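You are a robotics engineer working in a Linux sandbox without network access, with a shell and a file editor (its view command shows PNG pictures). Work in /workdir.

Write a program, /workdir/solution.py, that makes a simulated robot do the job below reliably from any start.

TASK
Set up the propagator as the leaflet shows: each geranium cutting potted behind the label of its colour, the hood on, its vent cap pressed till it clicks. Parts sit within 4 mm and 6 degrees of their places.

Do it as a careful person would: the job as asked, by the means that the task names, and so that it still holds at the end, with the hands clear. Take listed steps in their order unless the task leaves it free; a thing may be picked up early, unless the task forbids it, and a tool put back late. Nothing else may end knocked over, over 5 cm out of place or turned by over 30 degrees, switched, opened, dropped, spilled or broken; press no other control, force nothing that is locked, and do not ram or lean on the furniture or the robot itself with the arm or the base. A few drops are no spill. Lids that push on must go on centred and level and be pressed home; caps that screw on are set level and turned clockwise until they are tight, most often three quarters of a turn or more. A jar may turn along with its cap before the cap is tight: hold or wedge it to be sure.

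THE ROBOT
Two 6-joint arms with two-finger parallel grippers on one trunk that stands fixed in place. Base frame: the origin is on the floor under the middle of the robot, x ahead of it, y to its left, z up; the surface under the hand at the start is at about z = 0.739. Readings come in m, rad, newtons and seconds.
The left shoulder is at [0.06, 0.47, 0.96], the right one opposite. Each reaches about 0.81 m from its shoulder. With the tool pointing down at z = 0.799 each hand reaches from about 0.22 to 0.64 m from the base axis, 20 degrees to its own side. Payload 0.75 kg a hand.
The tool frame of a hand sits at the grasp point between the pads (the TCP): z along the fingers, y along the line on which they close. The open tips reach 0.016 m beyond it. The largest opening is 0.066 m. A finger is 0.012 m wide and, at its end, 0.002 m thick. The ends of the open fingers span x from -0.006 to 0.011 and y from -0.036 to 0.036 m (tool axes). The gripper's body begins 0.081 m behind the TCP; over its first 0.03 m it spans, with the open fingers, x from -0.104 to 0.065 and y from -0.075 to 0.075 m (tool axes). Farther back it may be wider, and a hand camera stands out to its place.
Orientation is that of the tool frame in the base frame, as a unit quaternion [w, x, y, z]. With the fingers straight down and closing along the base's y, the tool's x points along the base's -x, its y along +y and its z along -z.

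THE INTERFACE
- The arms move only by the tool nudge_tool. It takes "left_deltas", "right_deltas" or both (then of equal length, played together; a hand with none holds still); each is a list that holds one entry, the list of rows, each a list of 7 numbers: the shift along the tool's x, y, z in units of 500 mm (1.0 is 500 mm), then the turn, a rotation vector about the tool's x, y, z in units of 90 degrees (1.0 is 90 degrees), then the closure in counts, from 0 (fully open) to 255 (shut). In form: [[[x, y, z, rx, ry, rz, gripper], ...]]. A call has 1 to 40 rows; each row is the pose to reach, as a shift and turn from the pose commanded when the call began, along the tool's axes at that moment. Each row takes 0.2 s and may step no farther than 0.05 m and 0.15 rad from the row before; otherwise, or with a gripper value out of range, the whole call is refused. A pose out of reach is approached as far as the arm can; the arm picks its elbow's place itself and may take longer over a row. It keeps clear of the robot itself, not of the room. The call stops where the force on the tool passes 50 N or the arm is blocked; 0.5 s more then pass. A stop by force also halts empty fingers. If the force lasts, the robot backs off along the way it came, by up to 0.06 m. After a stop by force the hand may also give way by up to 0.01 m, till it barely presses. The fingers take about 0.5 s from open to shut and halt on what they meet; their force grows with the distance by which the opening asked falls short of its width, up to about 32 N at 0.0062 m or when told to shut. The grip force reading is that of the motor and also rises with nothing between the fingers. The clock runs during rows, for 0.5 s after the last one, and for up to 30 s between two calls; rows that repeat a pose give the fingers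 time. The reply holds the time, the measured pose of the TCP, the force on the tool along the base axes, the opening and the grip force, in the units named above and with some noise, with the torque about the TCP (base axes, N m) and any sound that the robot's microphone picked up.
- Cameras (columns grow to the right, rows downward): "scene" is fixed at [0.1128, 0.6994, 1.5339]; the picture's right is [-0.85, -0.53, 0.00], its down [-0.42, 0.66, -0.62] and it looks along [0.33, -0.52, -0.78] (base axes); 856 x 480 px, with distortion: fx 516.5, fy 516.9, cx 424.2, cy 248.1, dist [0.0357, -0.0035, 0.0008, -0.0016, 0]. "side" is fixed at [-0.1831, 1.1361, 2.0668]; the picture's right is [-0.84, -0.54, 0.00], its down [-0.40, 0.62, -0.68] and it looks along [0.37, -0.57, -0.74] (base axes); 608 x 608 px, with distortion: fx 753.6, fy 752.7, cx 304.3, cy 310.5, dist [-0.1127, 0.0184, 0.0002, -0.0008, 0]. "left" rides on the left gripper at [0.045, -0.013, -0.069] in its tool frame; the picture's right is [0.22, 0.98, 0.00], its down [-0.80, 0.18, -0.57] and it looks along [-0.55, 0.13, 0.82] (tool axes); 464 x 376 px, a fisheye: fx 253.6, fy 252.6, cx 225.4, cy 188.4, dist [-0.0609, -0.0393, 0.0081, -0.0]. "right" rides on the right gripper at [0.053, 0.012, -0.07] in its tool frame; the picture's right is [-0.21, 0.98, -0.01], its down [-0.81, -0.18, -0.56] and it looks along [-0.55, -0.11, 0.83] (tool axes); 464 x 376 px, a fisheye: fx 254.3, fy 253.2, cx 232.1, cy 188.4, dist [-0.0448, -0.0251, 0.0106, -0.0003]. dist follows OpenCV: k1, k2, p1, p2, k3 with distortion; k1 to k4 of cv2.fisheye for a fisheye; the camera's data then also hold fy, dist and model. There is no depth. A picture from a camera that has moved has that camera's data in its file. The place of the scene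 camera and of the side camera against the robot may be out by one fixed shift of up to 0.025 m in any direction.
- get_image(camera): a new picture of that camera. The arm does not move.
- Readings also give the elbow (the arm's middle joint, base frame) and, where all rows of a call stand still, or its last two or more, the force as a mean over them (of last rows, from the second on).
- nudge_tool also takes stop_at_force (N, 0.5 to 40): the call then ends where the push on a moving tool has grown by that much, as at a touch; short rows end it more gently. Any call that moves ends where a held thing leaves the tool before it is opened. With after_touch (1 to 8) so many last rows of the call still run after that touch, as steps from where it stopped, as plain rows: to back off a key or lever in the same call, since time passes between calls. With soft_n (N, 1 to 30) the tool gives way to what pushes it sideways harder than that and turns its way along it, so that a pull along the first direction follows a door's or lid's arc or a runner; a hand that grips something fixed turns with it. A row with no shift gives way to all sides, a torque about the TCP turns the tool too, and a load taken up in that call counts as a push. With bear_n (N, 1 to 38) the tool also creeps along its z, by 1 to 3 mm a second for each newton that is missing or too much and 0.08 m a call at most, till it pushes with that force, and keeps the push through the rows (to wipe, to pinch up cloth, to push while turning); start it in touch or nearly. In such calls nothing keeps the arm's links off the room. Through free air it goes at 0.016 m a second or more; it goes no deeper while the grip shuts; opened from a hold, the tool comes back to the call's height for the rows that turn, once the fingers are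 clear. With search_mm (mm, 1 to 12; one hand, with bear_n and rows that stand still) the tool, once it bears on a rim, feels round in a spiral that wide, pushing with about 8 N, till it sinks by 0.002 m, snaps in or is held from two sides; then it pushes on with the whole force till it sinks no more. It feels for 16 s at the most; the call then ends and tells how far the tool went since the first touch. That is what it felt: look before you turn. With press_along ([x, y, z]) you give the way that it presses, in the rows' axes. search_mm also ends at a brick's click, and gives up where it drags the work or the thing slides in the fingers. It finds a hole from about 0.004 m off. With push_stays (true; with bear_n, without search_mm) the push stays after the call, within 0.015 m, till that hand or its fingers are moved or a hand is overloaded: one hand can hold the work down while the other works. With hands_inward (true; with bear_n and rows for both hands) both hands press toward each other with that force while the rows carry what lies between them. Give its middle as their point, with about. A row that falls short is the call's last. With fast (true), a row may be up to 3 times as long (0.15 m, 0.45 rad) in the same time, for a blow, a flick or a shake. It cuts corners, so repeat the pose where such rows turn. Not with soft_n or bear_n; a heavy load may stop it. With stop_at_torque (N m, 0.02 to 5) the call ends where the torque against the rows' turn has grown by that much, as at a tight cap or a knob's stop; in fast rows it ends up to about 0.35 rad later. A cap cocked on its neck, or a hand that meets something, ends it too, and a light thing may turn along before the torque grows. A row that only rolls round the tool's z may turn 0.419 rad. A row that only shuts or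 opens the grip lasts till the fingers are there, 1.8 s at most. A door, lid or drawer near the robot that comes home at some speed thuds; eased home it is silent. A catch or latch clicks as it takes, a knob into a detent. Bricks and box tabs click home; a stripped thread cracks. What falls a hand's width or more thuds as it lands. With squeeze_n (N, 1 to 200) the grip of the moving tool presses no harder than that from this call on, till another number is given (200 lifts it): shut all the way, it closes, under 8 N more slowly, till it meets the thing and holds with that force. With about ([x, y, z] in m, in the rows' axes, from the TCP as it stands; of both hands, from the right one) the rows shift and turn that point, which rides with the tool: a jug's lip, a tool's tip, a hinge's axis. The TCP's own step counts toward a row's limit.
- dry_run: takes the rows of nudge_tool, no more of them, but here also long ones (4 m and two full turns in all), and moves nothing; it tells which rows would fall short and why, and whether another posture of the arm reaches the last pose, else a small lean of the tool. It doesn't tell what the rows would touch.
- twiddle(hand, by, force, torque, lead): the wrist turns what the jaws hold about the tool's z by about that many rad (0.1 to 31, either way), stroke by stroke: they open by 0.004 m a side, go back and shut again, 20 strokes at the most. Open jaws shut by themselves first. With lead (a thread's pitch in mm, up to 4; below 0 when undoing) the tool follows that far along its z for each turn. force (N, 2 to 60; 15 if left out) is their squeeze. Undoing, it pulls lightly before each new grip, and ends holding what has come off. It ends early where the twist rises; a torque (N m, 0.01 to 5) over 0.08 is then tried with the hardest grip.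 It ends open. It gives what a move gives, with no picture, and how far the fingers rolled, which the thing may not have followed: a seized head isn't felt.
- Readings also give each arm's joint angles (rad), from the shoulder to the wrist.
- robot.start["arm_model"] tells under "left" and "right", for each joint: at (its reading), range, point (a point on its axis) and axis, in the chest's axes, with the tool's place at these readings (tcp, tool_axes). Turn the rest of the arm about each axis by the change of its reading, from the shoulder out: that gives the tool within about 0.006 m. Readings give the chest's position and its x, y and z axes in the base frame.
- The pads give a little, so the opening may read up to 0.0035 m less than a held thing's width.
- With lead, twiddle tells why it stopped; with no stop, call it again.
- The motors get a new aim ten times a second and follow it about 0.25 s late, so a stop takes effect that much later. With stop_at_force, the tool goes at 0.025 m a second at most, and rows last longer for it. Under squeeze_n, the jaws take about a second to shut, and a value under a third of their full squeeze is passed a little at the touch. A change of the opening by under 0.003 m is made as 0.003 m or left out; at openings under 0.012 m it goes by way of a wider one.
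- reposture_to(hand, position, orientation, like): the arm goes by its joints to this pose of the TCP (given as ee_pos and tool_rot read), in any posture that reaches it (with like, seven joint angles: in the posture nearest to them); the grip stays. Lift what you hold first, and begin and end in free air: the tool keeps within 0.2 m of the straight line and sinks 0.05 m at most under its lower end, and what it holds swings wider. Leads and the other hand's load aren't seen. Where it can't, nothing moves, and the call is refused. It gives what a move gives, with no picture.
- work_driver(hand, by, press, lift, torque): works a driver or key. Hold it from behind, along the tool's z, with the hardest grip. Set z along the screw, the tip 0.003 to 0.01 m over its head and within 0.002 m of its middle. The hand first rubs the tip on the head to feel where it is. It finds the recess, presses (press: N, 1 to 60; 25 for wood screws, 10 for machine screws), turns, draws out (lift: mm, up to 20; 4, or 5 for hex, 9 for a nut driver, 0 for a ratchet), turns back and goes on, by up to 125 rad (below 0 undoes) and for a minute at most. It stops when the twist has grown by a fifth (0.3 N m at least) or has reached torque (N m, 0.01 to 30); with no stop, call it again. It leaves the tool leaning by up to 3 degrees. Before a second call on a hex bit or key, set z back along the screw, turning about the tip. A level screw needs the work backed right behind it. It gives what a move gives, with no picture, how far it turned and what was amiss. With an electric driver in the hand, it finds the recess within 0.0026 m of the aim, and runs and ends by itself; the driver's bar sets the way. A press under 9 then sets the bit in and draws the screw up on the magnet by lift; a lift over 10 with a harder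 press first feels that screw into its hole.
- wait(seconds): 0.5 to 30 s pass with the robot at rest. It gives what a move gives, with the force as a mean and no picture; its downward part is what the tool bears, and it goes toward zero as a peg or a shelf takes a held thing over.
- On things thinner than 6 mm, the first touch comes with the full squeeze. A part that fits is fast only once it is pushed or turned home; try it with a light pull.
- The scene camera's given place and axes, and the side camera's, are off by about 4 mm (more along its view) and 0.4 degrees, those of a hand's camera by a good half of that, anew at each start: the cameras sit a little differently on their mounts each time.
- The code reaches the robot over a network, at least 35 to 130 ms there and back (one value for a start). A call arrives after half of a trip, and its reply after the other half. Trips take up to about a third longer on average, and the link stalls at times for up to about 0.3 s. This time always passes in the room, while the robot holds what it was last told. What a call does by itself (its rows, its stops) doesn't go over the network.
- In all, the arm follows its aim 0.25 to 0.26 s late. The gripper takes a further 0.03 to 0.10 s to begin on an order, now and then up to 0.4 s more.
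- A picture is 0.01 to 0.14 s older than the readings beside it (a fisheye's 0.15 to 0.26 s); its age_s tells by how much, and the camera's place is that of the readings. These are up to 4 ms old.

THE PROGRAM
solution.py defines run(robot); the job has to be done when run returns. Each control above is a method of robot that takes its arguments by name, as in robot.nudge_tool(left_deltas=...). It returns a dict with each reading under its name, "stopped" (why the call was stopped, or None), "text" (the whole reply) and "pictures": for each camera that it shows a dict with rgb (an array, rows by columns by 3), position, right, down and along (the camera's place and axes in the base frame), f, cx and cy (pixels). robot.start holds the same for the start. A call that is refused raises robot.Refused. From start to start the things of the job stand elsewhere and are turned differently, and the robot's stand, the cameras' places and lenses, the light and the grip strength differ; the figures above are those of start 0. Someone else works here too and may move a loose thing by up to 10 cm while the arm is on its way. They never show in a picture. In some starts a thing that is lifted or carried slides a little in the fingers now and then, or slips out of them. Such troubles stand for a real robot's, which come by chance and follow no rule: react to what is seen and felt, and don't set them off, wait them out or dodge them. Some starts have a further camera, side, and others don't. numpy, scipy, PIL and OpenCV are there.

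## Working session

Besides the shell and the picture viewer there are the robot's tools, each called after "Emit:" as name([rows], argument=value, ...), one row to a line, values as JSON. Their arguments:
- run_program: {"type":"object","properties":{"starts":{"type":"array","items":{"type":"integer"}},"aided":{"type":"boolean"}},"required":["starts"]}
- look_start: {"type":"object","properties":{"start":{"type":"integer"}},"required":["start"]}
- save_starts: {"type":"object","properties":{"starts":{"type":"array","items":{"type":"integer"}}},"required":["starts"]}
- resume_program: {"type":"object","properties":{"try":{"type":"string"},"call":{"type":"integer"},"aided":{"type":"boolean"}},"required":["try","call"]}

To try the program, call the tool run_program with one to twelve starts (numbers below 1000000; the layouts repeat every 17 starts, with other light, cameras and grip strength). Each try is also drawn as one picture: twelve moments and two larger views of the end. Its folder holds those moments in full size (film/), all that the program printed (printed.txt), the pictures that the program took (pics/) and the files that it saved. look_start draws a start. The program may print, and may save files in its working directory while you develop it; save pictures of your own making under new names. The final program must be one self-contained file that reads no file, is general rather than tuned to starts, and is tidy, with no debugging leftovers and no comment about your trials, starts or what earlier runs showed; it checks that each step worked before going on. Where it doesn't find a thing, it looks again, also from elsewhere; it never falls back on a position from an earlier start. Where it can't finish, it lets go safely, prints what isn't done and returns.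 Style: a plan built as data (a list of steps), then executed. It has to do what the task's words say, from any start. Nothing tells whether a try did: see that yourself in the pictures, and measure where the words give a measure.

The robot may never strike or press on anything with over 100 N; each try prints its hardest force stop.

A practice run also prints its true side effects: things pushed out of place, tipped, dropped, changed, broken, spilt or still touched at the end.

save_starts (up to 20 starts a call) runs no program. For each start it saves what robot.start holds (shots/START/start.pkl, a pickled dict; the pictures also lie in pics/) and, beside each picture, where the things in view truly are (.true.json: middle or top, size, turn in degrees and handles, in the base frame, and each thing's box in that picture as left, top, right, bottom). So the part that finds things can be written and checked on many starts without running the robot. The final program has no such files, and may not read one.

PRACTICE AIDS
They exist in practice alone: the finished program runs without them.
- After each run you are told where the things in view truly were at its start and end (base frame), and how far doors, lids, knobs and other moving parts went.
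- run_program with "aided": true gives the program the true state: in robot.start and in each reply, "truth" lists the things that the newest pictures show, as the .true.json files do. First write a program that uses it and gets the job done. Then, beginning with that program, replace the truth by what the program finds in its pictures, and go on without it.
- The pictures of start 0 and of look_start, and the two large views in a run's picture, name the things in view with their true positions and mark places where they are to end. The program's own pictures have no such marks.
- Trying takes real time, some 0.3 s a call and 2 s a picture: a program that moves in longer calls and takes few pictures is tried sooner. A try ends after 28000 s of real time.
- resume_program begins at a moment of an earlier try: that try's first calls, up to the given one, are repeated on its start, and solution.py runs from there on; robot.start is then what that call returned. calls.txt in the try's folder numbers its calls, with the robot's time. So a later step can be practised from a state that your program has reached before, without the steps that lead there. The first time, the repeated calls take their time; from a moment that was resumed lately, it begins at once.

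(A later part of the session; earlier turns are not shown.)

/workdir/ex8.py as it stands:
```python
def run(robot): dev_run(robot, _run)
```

```bash
cd /workdir && ls && wc -l src/*.py dev.py ex8.py
```

```text
ba.out
ba.py
ba2.py
baf.py
cal1.py
cal_002_start0.pkl
cal_003_start14.pkl
cal_003_start15.pkl
cal_003_start2.pkl
carve.py
dev.py
devlib.py
ed.py
ex1.py
ex2.py
ex3.py
ex4.py
ex5.py
ex6.py
ex7.py
ex8.py
fake.py
hist.py
kerr.py
kerr2.py
kin.py
lg.sh
lr.sh
mont.py
off.py
pics
runs
sect.py
see.py
shots
solution.py
sp.pkl
sp2.pkl
src
start0
t1.py
t10.py
t11.py
t12.py
t2.py
t3.py
t4.py
t5.py
t6.py
t7.py
t8.py
t9.py
v
   83 src/10_geometry.py
  129 src/20_solids.py
   94 src/25_kit.py
   80 src/30_picture.py
  102 src/40_world.py
  207 src/45_fitting.py
  253 src/50_arm.py
  181 src/55_scene.py
  114 src/60_survey.py
  110 src/65_lookout.py
   93 src/70_handling.py
  183 src/75_worker.py
   63 src/80_plan.py
  106 dev.py
    1 ex8.py
 1799 total
```

```bash
cd /workdir && cat src/10_geometry.py src/20_solids.py src/25_kit.py
```

```text
import itertools
import math
from dataclasses import dataclass, field

import cv2
import numpy as np
from scipy.spatial import ConvexHull
from scipy.spatial.transform import Rotation

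MM = 0.001
DEG = math.pi / 180
X, Y, Z = np.eye(3)


# ---------------------------------------------------------------- poses (4 x 4)

def rotation(vector):
    return cv2.Rodrigues(np.asarray(vector, float))[0]


def rotation_vector(matrix):
    skew = 0.5 * np.array([matrix[2, 1] - matrix[1, 2], matrix[0, 2] - matrix[2, 0], matrix[1, 0] - matrix[0, 1]])
    if np.trace(matrix[:3, :3]) > 2.9999:
        return skew
    return cv2.Rodrigues(np.ascontiguousarray(matrix[:3, :3]))[0].ravel()


def pose(place=(0, 0, 0), axes=None):
    result = np.eye(4)
    result[:3, 3] = place
    if axes is not None:
        result[:3, :3] = axes
    return result


def turn(vector):
    return pose(axes=rotation(vector))


def twist(six):
    return pose(six[:3], rotation(six[3:]))


def inverse(frame):
    axes = frame[:3, :3].T
    return pose(-axes @ frame[:3, 3], axes)


def moved(frame, points):
    return np.asarray(points) @ frame[:3, :3].T + frame[:3, 3]


def raised(frame, height):
    return pose(Z * height) @ frame


def heading(frame):
    return math.atan2(frame[1, 0], frame[0, 0])


def lean(frame):
    return math.acos(min(1.0, max(-1.0, frame[2, 2])))


def gap_between(a, b):
    """Distance and angle from one pose to another."""
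    step = inverse(a) @ b
    return np.linalg.norm(step[:3, 3]), np.linalg.norm(rotation_vector(step))


def blend(a, b, share):
    step = inverse(a) @ b
    return a @ pose(step[:3, 3] * share, rotation(rotation_vector(step) * share))


def wrapped(angle, period=2 * math.pi):
    return (angle + period / 2) % period - period / 2


def unit(vectors):
    return vectors / (np.linalg.norm(vectors, axis=-1, keepdims=True) + 1e-12)


# ---------------------------------------------------------------- shapes

def stroke(start, end, outward, count):
    """Edge samples on a straight line; each row holds point, tangent and outward direction."""
    start, end = np.asarray(start, float), np.asarray(end, float)
    share = (np.arange(count)[:, None] + 0.7) / (count + 0.4)
    return np.hstack([start + share * (end - start), np.tile([*unit(end - start), *outward], (count, 1))])


def circle(radius, height, count, middle=(0, 0), outward=1):
    angle = (np.arange(count) + 0.5) * 2 * math.pi / count
    radial = np.stack([np.cos(angle), np.sin(angle), 0 * angle], 1)
    return np.hstack([radial * radius + [*middle, height], np.cross(Z, radial), radial * outward])


def rectangle(half, height, counts, middle=(0, 0), outward=1):
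    middle = np.array([*middle, height])
    sides = []
    for along, across, count, length, width in ((X, Y, counts[0], *half), (Y, X, counts[1], *half[::-1])):
        for side in (-1, 1):
            centre = middle + across * side * width
            sides.append(stroke(centre - along * length, centre + along * length, across * side * outward, count))
    return np.vstack(sides)


class Hull:
    """A convex solid of one material. With a spacing (mm), its edges are sampled for fitting."""

    def __init__(self, material, corners, spacing=math.inf):
        self.material = material
        self.corners = np.asarray(corners, float)
        hull = ConvexHull(self.corners)
        self.planes = np.unique(hull.equations.round(5), axis=0)
        samples, faces, skin = [np.zeros((0, 9))], [np.zeros((0, 2, 4))], [self.corners]
        creases = {tuple(sorted(np.delete(face, k))): hull.equations[[number, other]]
                   for number, face in enumerate(hull.simplices) for k, other in enumerate(hull.neighbors[number])}
        for ends, pair in sorted(creases.items()):
            start, end = self.corners[list(ends)]
            length = np.linalg.norm(end - start)
            count = int(length / spacing + 0.53)
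            if pair[0, :3] @ pair[1, :3] < 0.9:
                skin.append(stroke(start, end, Z, int(length / 10))[:, :3])
                samples.append(stroke(start, end, unit(pair[:, :3].sum(0)), count))
                faces.append(np.tile(pair, (count, 1, 1)))
        self.samples, self.faces, self.skin = np.vstack(samples), np.vstack(faces), np.vstack(skin)

    def outline(self, eye):
        """Edge samples, and which of them lie on the outline as seen from the eye."""
        facing = self.faces @ [*eye, 1] > 0
        return self.samples, facing[:, 0] != facing[:, 1]

    def entry(self, eye, rays, margin=0.0):
        """How far along each ray the solid begins (infinite where the ray misses it)."""
        slope = rays @ self.planes[:, :3].T
        slope[np.abs(slope) < 1e-9] = 1e-9
        crossing = (margin - self.planes[:, :3] @ eye - self.planes[:, 3]) / slope
        first = np.where(slope < 0, crossing, 0).max(1)
        last = np.where(slope > 0, crossing, np.inf).min(1)
        return np.where(first < last, first, np.inf)

    def distance(self, points):
        return (points @ self.planes[:, :3].T + self.planes[:, 3]).max(-1)


def corners_of(xs, ys, zs):
    return [(x, y, z) for x in xs for y in ys for z in zs]


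def box(material, xs, ys, zs, spacing=math.inf):
    return Hull(material, corners_of(xs, ys, zs), spacing)


class Cone(Hull):
    def __init__(self, material, radii, heights, counts=(0, 0)):
        self.radii, self.heights, self.counts = radii, heights, counts
        super().__init__(material, np.vstack([circle(r, z, 20)[:, :3] for r, z in zip(radii, heights)]))

    def outline(self, eye):
        if not self.counts[0]:
            return super().outline(eye)
        (r0, r1), (z0, z1) = self.radii, self.heights
        flare = (r1 - r0) / (z1 - z0)
        samples, shown = [], []
        for radius, height, side in ((r0, z0, -1), (r1, z1, 1)):
            ring = circle(radius, height, self.counts[0])
            wall_seen = ((eye - ring[:, :3]) * (ring[:, 6:] - flare * Z)).sum(1) > 0
            ring[:, 6:] = unit(ring[:, 6:] + side * Z)
            samples.append(ring)
            shown.append(wall_seen != (side * (eye[2] - height) > 0))
        cosine = (r0 + flare * (eye[2] - z0)) / (math.hypot(*eye[:2]) + 1e-9)
        for side in (-1, 1):
            angle = math.atan2(eye[1], eye[0]) + side * math.acos(np.clip(cosine, -1, 1))
            radial = np.array([math.cos(angle), math.sin(angle), 0])
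            samples.append(stroke(radial * r0 + Z * z0, radial * r1 + Z * z1, radial, self.counts[1]))
            shown.append(np.full(self.counts[1], abs(cosine) < 0.9))
        return np.vstack(samples), np.concatenate(shown)


@dataclass
class Shape:
    """A thing's form in mm, its origin in the middle of its foot."""
    roughness: float  # how far its edges may seem to lie from the model's
    solids: list
    marks: list = field(default_factory=list)  # (samples, material inside, material outside) on upper faces
    swatches: list = field(default_factory=list)  # (shade, samples that have it, samples nearby that don't)

    def __post_init__(self):
        self.corners = np.vstack([solid.corners for solid in self.solids])
        self.middle = (self.corners.min(0) + self.corners.max(0)) / 2
        self.radius = np.linalg.norm(self.corners - self.middle, axis=1).max()
        self.skin = np.vstack([solid.skin for solid in self.solids])

    def distance(self, points, enough):
        points = points[np.linalg.norm(points - self.middle, axis=1) < self.radius + enough]
        return min(solid.distance(points).min() for solid in self.solids) if len(points) else enough


def clearance(parts, obstacles, enough=30.0):
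    """The least gap in mm between two lists of (shape, model matrix) pairs."""
    for shape, model in parts:
        back = np.linalg.inv(model)
        for other, other_model in obstacles:
            relative = back @ other_model
            if np.linalg.norm(moved(relative, other.middle) - shape.middle) < shape.radius + other.radius + enough:
                enough = min(enough, shape.distance(moved(relative, other.skin), enough),
                             other.distance(moved(np.linalg.inv(relative), shape.skin), enough))
    return enough


COLOURS = {
    "table": (125, 130, 130), "grid": (138, 148, 150), "shade": (100, 105, 105), "slot": (55, 58, 58),
    "green": (25, 48, 32), "mat": (80, 78, 74), "clay": (140, 76, 56), "hollow": (80, 42, 30),
    "soil": (42, 36, 32), "leaf": (50, 90, 45), "red": (150, 30, 35), "white": (190, 190, 175),
    "pink": (190, 90, 140), "purple": (85, 45, 140), "yellow": (210, 175, 55), "wood": (100, 80, 58),
    "hand": (42, 45, 52), "band": (40, 48, 46), "clear": (140, 160, 168),
}
TINTS = {name: np.log(np.array(rgb) + 16.0) for name, rgb in COLOURS.items()}

PLACES = (-102, -34, 34, 102)  # along the grid, from left to right
POT_ROW, LABEL_ROW, VENT, RACK_PLATE = 12, -37, 90, 6


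def frame_of(material, outer, inner, heights, spacing):
    """Four boxes round a rectangle."""
    boxes = []
    for side in (-1, 1):
        boxes.append(box(material, (-outer[0], outer[0]), (side * inner[1], side * outer[1]), heights, spacing))
        boxes.append(box(material, (side * inner[0], side * outer[0]), (-outer[1], outer[1]), heights, spacing))
    return boxes


def base_shape():
    solids = [*frame_of("green", (151, 61), (148, 58), (37, 47), 9),
              *frame_of("green", (149, 59), (143, 53), (38, 39.5), math.inf),
              *frame_of("green", (145, 55), (142, 52), (9, 40), 9),
              *(box("green", (side * 136, side * 142), (-52, 52), (9, 28), 9) for side in (-1, 1)),
              box("green", (-145, 145), (-55, 55), (0, 8), 9), box("mat", (-144, 144), (-54, 54), (5, 9))]
    around = np.vstack([rectangle((110, 12), 30, (8, 0)), rectangle((185, 90), 30, (6, 3))])
    return Shape(0.45, solids, swatches=[("green", rectangle((145, 55), 30, (10, 5)), around)])


def grid_shape():
    marks = [(rectangle((141, 51), 8, (30, 14)), "grid", "shade")]
    plate, around = [rectangle((134, 44), 8, (10, 4))], [rectangle((152, 62), 8, (6, 4))]
    for x in PLACES:
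        marks.append((circle(24.1, 8, 20, (x, POT_ROW), -1), "grid", "shade"))
        marks.append((rectangle((9.5, 2), 8, (5, 1), (x, LABEL_ROW), -1), "grid", "slot"))
        plate.append(circle(3, 8, 2, (x, -22)))
        around.append(circle(15, 8, 6, (x, POT_ROW)))
    return Shape(0.08, [box("grid", (-141, 141), (-51, 51), (0, 8))], marks, [("pale", np.vstack(plate), np.vstack(around))])


def pot_shape():
    solids = [Cone("clay", (18.7, 27.8), (0, 47.5), (20, 5)), Cone("clay", (28.5, 28.5), (47.5, 52), (32, 1))]
    return Shape(0.3, solids, [(circle(23.5, 52, 24, outward=-1), "clay", "hollow")],
                 [("clay", np.vstack([circle(22, 48, 10), circle(13, 8, 5)]), np.vstack([circle(40, 48, 10), circle(34, 8, 6)]))])


def cutting_shape(colour):
    solids = [Cone("soil", (14.4, 19.8), (0, 40.6), (24, 6)), Cone("leaf", (4, 4), (40.6, 92)),
              Cone("leaf", (21, 26), (57, 79)), Cone(colour, (11, 9), (92, 101))]
    return Shape(0.4, solids, swatches=[(colour, circle(3, 96, 4), circle(20, 96, 8)),
                                        ("dark", np.vstack([circle(9, 8, 5), circle(12, 30, 5)]), circle(36, 18, 10))])


def label_shape(colour):
    face = np.vstack([stroke((-8, 0, z), (8, 0, z), Z, 3) for z in (30, 42, 54, 59)])
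    return Shape(0.12, [box(colour, (-8.9, 8.9), (-1.45, 1.45), (0, 62), 4.2)],
                 swatches=[(colour, face, stroke((x, 0, 25), (x, 0, 80), Z, 5)) for x in (-18, 18)])


def hood_shape():
    solids = [*frame_of("band", (146.3, 56.3), (145.6, 55.6), (0, 7.8), 11),
              box("clear", (-146, 146), (-56, 56), (7.8, 96), 13), box("green", (-24, 24), (-6.8, 6.8), (96.6, 114.7), 4)]
    return Shape(0.5, solids, [(circle(10.5, 96, 20, (VENT, 0), -1), "clear", "shade")],
                 [("green", stroke((-22, 0, 108), (22, 0, 108), Z, 5), rectangle((40, 24), 108, (4, 2))),
                  ("clear", rectangle((134, 46), 96, (10, 4)), rectangle((165, 75), 96, (10, 4)))])


def cap_shape():
    solids = [Cone("yellow", (8.4, 8.4), (0, 7.3), (16, 1)), Cone("yellow", (15.5, 15.5), (7.3, 17.4), (28, 2))]
    return Shape(0.35, solids, swatches=[("yellow", circle(10, 13, 8), circle(25, 13, 10))])


def rack_shape():
    rails = [box("wood", (-100, 100), (side * 2, side * 8), (RACK_PLATE, 26)) for side in (-1, 1)]
    return Shape(0.4, [box("wood", (-100, 100), (-20, 20), (0, RACK_PLATE), 9), *rails],
                 [(rectangle((100, 2), 26, (14, 0), outward=-1), "wood", "soil")],
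                 [("wood", rectangle((94, 14), 6, (12, 2)), rectangle((112, 36), 6, (8, 4)))])


def finger_shape(side):
    """One finger in the tool's axes, its pad at y = 0."""
    def section(xs, ys, z):
        return corners_of(xs, side * np.array(ys), (z,))

    tip, waist = section((-0.85, 9.1), (0, 1.68), 15.85), section((-16.47, 17.72), (4.29, 20.87), -28)
    root = [(x, side * y, z) for y in (5.8, 21.5)
            for x, z in ((-22, -44), (19, -41), (30, -50), (33, -57), (31, -64), (31, -81), (-19, -81), (-25, -57))]
    return Shape(0.1, [Hull("hand", tip + waist, 3), Hull("hand", waist + section((-22.5, 21), (5.9, 21.5), -45)),
                  Hull("hand", root)])
```

```bash
cd /workdir && cat src/30_picture.py src/40_world.py src/45_fitting.py
```

```text
# ---------------------------------------------------------------- pictures

class Picture:
    """One camera picture with its lens model. Colours are logarithms, so gain and cast cancel in differences."""

    def __init__(self, name, data):
        self.name = name
        self.rgb = np.asarray(data["rgb"])
        self.focal = np.array([data["f"], data.get("fy", data["f"])], float)
        self.centre = np.array([data["cx"], data["cy"]], float)
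        self.dist = np.r_[data.get("dist", []), np.zeros(5)][:5]
        self.fisheye = data.get("model") == "fisheye"
        left, _, right = np.linalg.svd(np.array([data["right"], data["down"], data["along"]], float).T)
        self.told = pose(data["position"], left @ right)
        self.plain = cv2.GaussianBlur(self.rgb.astype(np.float32), (0, 0), 0.6) + 16
        self.colour = np.log(self.plain)
        self.blurred = {}
        self.angles = np.linspace(0, 1.45 if self.fisheye else 0.9, 300)
        self.radii = np.maximum.accumulate(self._radius(self.angles))
        self.usable = self._usable_area()
        self.camera, self.screens = None, []

    def _radius(self, angle):
        k = self.dist
        if self.fisheye:
            square = angle * angle
            return angle * (1 + square * (k[0] + square * (k[1] + square * (k[2] + square * k[3]))))
        slope = np.tan(np.minimum(angle, 0.9))
        square = slope * slope
        return slope * (1 + square * (k[0] + square * (k[1] + square * k[4])))

    def _usable_area(self):
        rows, columns = self.rgb.shape[:2]
        area = np.zeros((rows, columns), np.float32)
        area[3:-3, 3:-3] = 1
        if self.fisheye:
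            v, u = np.mgrid[:rows, :columns]
            ring = np.hypot(u - self.centre[0], v - self.centre[1]).astype(int)
            lit = np.bincount(ring.ravel(), self.rgb.max(2).ravel() > 14) / np.maximum(1, np.bincount(ring.ravel()))
            area[ring > np.flatnonzero(lit > 0.5).max() - 7] = 0
        return area

    def project(self, points):
        """Pixels of points given in the camera's frame."""
        sideways = np.hypot(points[..., 0], points[..., 1]) + 1e-9
        angle = np.arctan2(sideways, points[..., 2])
        radius = np.where(angle < self.angles[-1], self._radius(angle), 9.0)
        flat = points[..., :2] * (radius / sideways)[..., None]
        if not self.fisheye:
            skew = self.dist[[3, 2]]
            flat = flat * (1 + 2 * flat @ skew)[..., None] + (radius * radius)[..., None] * skew
        return flat * self.focal + self.centre

    def rays(self, pixels):
        """Unit directions, in the camera's frame, that pixels look along."""
        flat = (np.asarray(pixels, float) - self.centre) / self.focal
        if not self.fisheye:
            skew = self.dist[[3, 2]]
            flat = flat * (1 - 2 * flat @ skew)[..., None] - (flat * flat).sum(-1)[..., None] * skew
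        angle = np.interp(np.linalg.norm(flat, axis=-1), self.radii, self.angles)[..., None]
        return np.concatenate([unit(flat) * np.sin(angle), np.cos(angle)], -1)

    def smooth(self, blur):
        if blur not in self.blurred:
            self.blurred[blur] = cv2.GaussianBlur(self.colour, (0, 0), blur) if blur else self.colour
        return self.blurred[blur]

    def shows(self, pixels):
        return lookup(self.usable, pixels) > 0.99


def lookup(image, pixels):
    """Interpolated values of an image at an array of pixels."""
    flat = np.asarray(pixels, np.float32).reshape(-1, 2)
    padded = np.zeros((len(flat) // 1024 + 1, 1024, 2), np.float32)
    padded.reshape(-1, 2)[:len(flat)] = flat
    values = cv2.remap(image, padded, None, cv2.INTER_LINEAR, borderMode=cv2.BORDER_REPLICATE)
    return values.reshape(-1, *image.shape[2:])[:len(flat)].reshape(np.shape(pixels)[:-1] + image.shape[2:])


# ---------------------------------------------------------------- what the robot believes

class Belief:
    """One Gaussian over all that is uncertain: calibration, table height, kit size and every pose."""

    def __init__(self):
        self.mean = np.zeros(0)
        self.cov = np.zeros((0, 0))

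    def add(self, spread, mean=0.0):
        index = len(self.mean) + np.arange(len(spread))
        self.mean = np.pad(self.mean, (0, len(spread)))
        self.cov = np.pad(self.cov, (0, len(spread)))
        self.reset(index, spread, mean)
        return index

    def reset(self, index, spread, mean=0.0):
        self.mean[index] = mean
        self.cov[index, :] = self.cov[:, index] = 0
        self.loosen(index, np.diag(spread))

    def loosen(self, index, root):
        self.cov[np.ix_(index, index)] += root @ root.T

    def root(self, index):
        """A matrix that turns independent unit deviations into deviations of these entries."""
        block = self.cov[np.ix_(index, index)]
        size = np.sqrt(np.abs(np.diag(block))) + 1e-9
        values, vectors = np.linalg.eigh(block / size / size[:, None])
        return size[:, None] * vectors * np.sqrt(np.maximum(values, 0))


def spread(shift, tilt):
    """Standard deviations of a pose from mm and degrees (one number each, or one an axis)."""
    return np.r_[np.ones(3) * shift * MM, np.ones(3) * tilt * DEG]


class Frame:
    """A pose that depends on some entries (index) of the belief."""

    def __init__(self, belief, index, at):
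        self.belief, self.index, self.at = belief, index, at

    @property
    def pose(self):
        return self.at(self.belief.mean)


def slopes(function, state, index):
    """A function's value and its derivatives by some entries of the state."""
    value, changes = function(state), []
    for entry in index:
        nudged = state.copy()
        nudged[entry] += 1e-6
        changes.append((function(nudged) - value) / 1e-6)
    return value, np.array(changes)


class Thing:
    """A shape that rides on a parent: the table, another thing or a hand."""

    def __init__(self, world, name, shape, scaled=True):
        self.world, self.belief = world, world.belief
        self.name, self.shape, self.scaled = name, shape, scaled
        self.own = self.belief.add(np.zeros(6))
        self.parent = None
        self.local = np.eye(4)

    def put(self, parent, local, uncertainty):
        """Place the thing on a parent. On another thing, local is given for a kit of the nominal size."""
        self.parent, self.local = parent, local
        self.belief.reset(self.own, uncertainty)

    @property
    def index(self):
        return np.unique(np.r_[self.parent.index, self.own, self.world.size_index])

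    def at(self, state):
        local = self.local.copy()
        if isinstance(self.parent, Thing):
            local[:3, 3] *= state[self.world.size_index]
        return self.parent.at(state) @ local @ twist(state[self.own])

    def model_at(self, state):
        """From the shape's mm to the base frame."""
        model = self.at(state)
        model[:3, :3] *= MM * (state[self.world.size_index] if self.scaled else 1)
        return model

    @property
    def pose(self):
        return self.at(self.belief.mean)

    @property
    def model(self):
        return self.model_at(self.belief.mean)

    @property
    def middle(self):
        return moved(self.model, self.shape.middle)


# ---------------------------------------------------------------- fitting shapes to pictures

def edge_samples(shape, eye):
    """All edge samples of a shape: rows, whether they face the eye, tint inside, tint outside (nan: what's behind)."""
    rows, shown, inside, outside = [], [], [], []
    groups = [(*solid.outline(eye), solid.material, None) for solid in shape.solids]
    groups += [(samples, samples[:, 2] < eye[2], inner, outer) for samples, inner, outer in shape.marks]
    for samples, facing, inner, outer in groups:
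        rows.append(samples)
        shown.append(facing)
        inside.append(np.tile(TINTS[inner], (len(samples), 1)))
        outside.append(np.tile(TINTS[outer] if outer else [np.nan] * 3, (len(samples), 1)))
    return np.vstack(rows), np.concatenate(shown), np.vstack(inside), np.vstack(outside)


def first_hits(placed, eye, rays, margin=0.0):
    """Distance to the first opaque solid along each ray, and its tint. placed: (shape, model matrix) pairs."""
    distance = np.full(len(rays), np.inf)
    tint = np.tile(TINTS["table"], (len(rays), 1))
    for shape, model in placed:
        back = np.linalg.inv(model)
        local_eye, local_rays = moved(back, eye), rays @ back[:3, :3].T
        miss = np.linalg.norm(np.cross(shape.middle - local_eye, unit(local_rays)), axis=1)
        near = np.flatnonzero(miss < shape.radius + margin)
        for solid in shape.solids if len(near) else ():
            if solid.material != "clear":
                entry = solid.entry(local_eye, local_rays[near], margin)
                nearer = entry < distance[near]
                distance[near[nearer]] = entry[nearer]
                tint[near[nearer]] = TINTS[solid.material]
    return distance, tint


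class Edges:
    """The edges of a shape that should show in a picture, with the colour step expected across each."""

    def __init__(self, picture, camera, shape, model, others):
        eye, seen_from = camera[:3, 3], inverse(camera) @ model
        rows, shown, inside, outside = edge_samples(shape, moved(np.linalg.inv(model), eye))
        pixels = picture.project(moved(seen_from, rows[:, :3]))
        numbers = np.flatnonzero(shown & picture.shows(pixels))
        rows, inside, outside, pixels = rows[numbers], inside[numbers], outside[numbers], pixels[numbers]
        points = rows[:, :3]
        along = picture.project(moved(seen_from, points + 0.2 * rows[:, 3:6])) - pixels
        outward = picture.project(moved(seen_from, points + 0.2 * rows[:, 6:])) - pixels
        normals = unit(along)[:, ::-1] * [1, -1]
        normals *= np.sign((normals * outward).sum(1))[:, None]
        distance = np.linalg.norm(moved(model, points) - eye, axis=1)

        beside = picture.rays(pixels + 1.5 * normals) @ camera[:3, :3].T
        behind, tint = first_hits([(shape, model), *others], eye, beside)
        is_mark = ~np.isnan(outside[:, 0])
        step = inside - np.where(is_mark[:, None], outside, tint)
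        hue = step - step.mean(1, keepdims=True)
        blend_of = unit(hue + (step - hue) * np.where(np.linalg.norm(hue, axis=1, keepdims=True) > 0.2, 0.012, 1))
        strength = (blend_of * step).sum(1)
        cover = first_hits(others, eye, unit(moved(model, points) - eye), margin=2.0)[0]
        keep = (strength > 0.15) & (cover > distance - 4 * MM) & (is_mark | (behind > distance - 3 * MM))

        self.picture, self.numbers = picture, numbers[keep]
        self.points, self.pixels, self.normals = points[keep], pixels[keep], normals[keep]
        self.blend, self.strength, self.distance = blend_of[keep], strength[keep], distance[keep]
        self.contrast = (blend_of * 2 * np.tanh(step / 2)).sum(1)[keep]
        self.roughness = shape.roughness * MM * picture.focal[0] / self.distance
        crowd = np.linalg.norm(self.pixels[:, None] - self.pixels, axis=2) < 3
        self.share = 1 / np.maximum(1, (crowd & (self.normals @ self.normals.T > 0.5)).sum(1))

    def agreement(self, pixels, blur, some=slice(None)):
        """How well the picture shows these edges at each set of pixels: 1 at best."""
        reach = self.normals[some] * max(1.2, 1.2 * blur)
        image = self.picture.smooth(blur)
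        step = ((lookup(image, pixels - reach) - lookup(image, pixels + reach)) * self.blend[some]).sum(-1)
        return np.tanh(2.5 * np.maximum(step / self.strength[some], -0.05)) @ self.share[some] / self.share[some].sum()

    def locate(self, pixels, reach):
        """Where the picture has each edge, near these pixels, and how clear it is there (0: not found)."""
        offsets = np.arange(-reach - 1.5, reach + 1.75, 0.5)
        line = pixels[:, None] + offsets[:, None] * self.normals[:, None]
        along = (self.normals[:, ::-1] * [1, -1])[:, None]
        colours = sum(lookup(self.picture.plain, line + side * along) for side in (-2.1, -0.7, 0.7, 2.1))
        profile = (colours / colours.mean(1, keepdims=True) * self.blend[:, None]).sum(2)
        step = (profile[:, :-4] - profile[:, 4:]) / self.contrast[:, None]
        before, here, after = step[:, :-2], step[:, 1:-1], step[:, 2:]
        offsets = offsets[3:-3]
        peaks = np.where((here >= before) & (here > after), here, 0)
        best = (np.minimum(peaks, 0.8) * np.exp(-0.5 * (offsets / reach) ** 2)).argmax(1)
        before, here, after, peak = (values[np.arange(len(best)), best] for values in (before, here, after, peaks))
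        shift = offsets[best] + np.clip(0.25 * (before - after) / np.minimum(before - 2 * here + after, -1e-9), -1, 1)
        return pixels + shift[:, None] * self.normals, np.where(peak > 0.12, np.minimum(peak / 0.35, 1), 0)


class Fit:
    """Pulls a copy of the belief toward the edges that some things show in one picture."""

    def __init__(self, world, picture, things):
        self.world, self.belief, self.picture = world, world.belief, picture
        self.camera = picture.camera
        self.state = self.belief.mean.copy()
        self.keep(things)

    def _sample(self):
        camera = self.camera.at(self.state)
        placed = {thing: (thing.shape, thing.model_at(self.state)) for thing in (*self.world.known(), *self.things)}
        self.edges = {}
        for thing in self.things:
            others = [entry for other, entry in placed.items() if other is not thing]
            edges = Edges(self.picture, camera, *placed[thing], others + self.picture.screens * thing.scaled)
            if edges.share.sum() >= 5:
                self.edges[thing] = edges
        self.index = np.unique(np.concatenate([self.camera.index, *(thing.index for thing in self.edges)]))

    def keep(self, things):
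        self.things, self.support = things, {}
        self._sample()
        return self

    def _project(self):
        """For each thing: the pixels of its edges, and their derivatives by the entries in index."""
        view, view_slopes = slopes(lambda state: inverse(self.camera.at(state)), self.state, self.camera.index)
        for thing, edges in self.edges.items():
            model, model_slopes = slopes(thing.model_at, self.state, thing.index)
            change = np.zeros((len(self.index), 4, 4))
            change[np.searchsorted(self.index, self.camera.index)] += view_slopes @ model
            change[np.searchsorted(self.index, thing.index)] += view @ model_slopes
            points = moved(view @ model, edges.points)
            pixels = self.picture.project(points)
            lens = np.stack([self.picture.project(points + 1e-6 * axis) - pixels for axis in (X, Y, Z)], 2) / 1e-6
            shifts = np.einsum("kij,nj->nik", change[:, :3], np.c_[edges.points, np.ones(len(points))])
            yield edges, pixels, lens @ shifts

    def search(self):
        """Try many of the poses that the belief allows, and narrow down on those that suit the picture."""
        if not self.edges:
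            return self
        parts = list(self._project())
        root = self.belief.root(self.index)
        stride = 1 + sum(len(pixels) for _, pixels, _ in parts) // 300
        some = slice(None, None, stride)
        sway = np.vstack([jacobian[some].reshape(-1, len(root)) for _, _, jacobian in parts]) @ root
        _, sizes, modes = np.linalg.svd(sway / math.sqrt(len(sway) / 2), full_matrices=False)
        if sizes[0] < 1.2:
            return self
        count = min(7, (sizes > 0.5).sum())
        sizes, modes = sizes[:count], root @ modes[:count].T
        weights = np.sqrt([edges.share.sum() for edges, _, _ in parts])
        dice = np.random.default_rng(0)
        draws, width = 1.3 * dice.standard_normal((int(np.clip(sizes[0] ** 2 * 20, 300, 3000)), count)), 0.4
        for _ in range(7):
            blur = min((0, 1, 2, 3), key=lambda level: abs(level - 0.5 * width * sizes[0]))
            merit = sum(weight * edges.agreement(pixels[some] + np.moveaxis(jacobian[some] @ modes @ draws.T, 2, 0),
                                                 blur, some)
                        for weight, (edges, pixels, jacobian) in zip(weights, parts)) / weights.sum()
            best = draws[np.argsort(0.003 * (draws ** 2).sum(1) - merit)[:12]]
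            steps = np.minimum(0.5, 0.6 * width * sizes[0] / sizes) * dice.standard_normal((240, count))
            draws, width = np.vstack([best, np.repeat(best, 20, 0) + steps]), width * 0.65
        self.state[self.index] += modes @ best[0]
        self._sample()
        return self

    def refine(self, reaches=(4, 2.5, 2)):
        """An iterated Kalman update on the nearest edges. Sets support: the share of each thing's edges found."""
        if not self.edges:
            return self
        prior = self.belief.cov[np.ix_(self.index, self.index)]
        for reach in reaches:
            begun = (self.state - self.belief.mean)[self.index]
            rows = []
            for edges, pixels, jacobian in self._project():
                edges.found, clarity = edges.locate(pixels, reach)
                slope = np.einsum("ni,nik->nk", edges.normals, jacobian)
                rows.append((edges, slope, ((edges.found - pixels) * edges.normals).sum(1) + slope @ begun, clarity))
            change = begun
            for tolerance in (reach, reach / 2, 1.0, 0.8):
                self.information, pull = np.zeros_like(prior), np.zeros(len(prior))
                for edges, slope, miss, clarity in rows:
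                    misfit = (miss - slope @ change) / np.hypot(tolerance, edges.roughness)
                    edges.weight = clarity * edges.share / (1 + misfit ** 2) ** 2
                    information, gradient = self._evidence(edges, slope, miss)
                    self.information += information
                    pull += gradient
                self.gain = np.linalg.inv(np.eye(len(prior)) + self.information @ prior)
                change = prior @ self.gain @ pull
            self.state = self.belief.mean + self.belief.cov[:, self.index] @ self.gain @ pull
        self.surprise = math.sqrt(max(0.0, change @ self.gain @ pull))
        for thing, (edges, slope, miss, clarity) in zip(self.edges, rows):
            allowed = 1.1 + 1.5 * edges.roughness
            self.support[thing] = edges.share @ ((clarity > 0) & (abs(miss - slope @ change) < allowed)) / edges.share.sum()
        return self

    def _evidence(self, edges, slope, miss):
        """Normal equations of one thing's edges, allowing for a common shift and swelling of its outline."""
        weight = edges.weight / (0.45 ** 2 + (2.5 * edges.roughness) ** 2)
        common = np.c_[edges.normals, np.ones(len(miss))]
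        slack = 0.2 + 0.7 * edges.roughness.mean()
        both = np.c_[slope, miss]
        coupling = common.T * weight @ both
        inner = common.T * weight @ common + np.diag(1 / np.array([slack, slack, 0.35]) ** 2)
        normal = both.T * weight @ both - coupling.T @ np.linalg.solve(inner, coupling)
        return normal[:-1, :-1], normal[:-1, -1]

    def accept(self):
        columns = self.belief.cov[:, self.index]
        shrink = columns @ self.gain @ self.information @ columns.T
        self.belief.cov -= (shrink + shrink.T) / 2
        self.belief.mean = self.state
```

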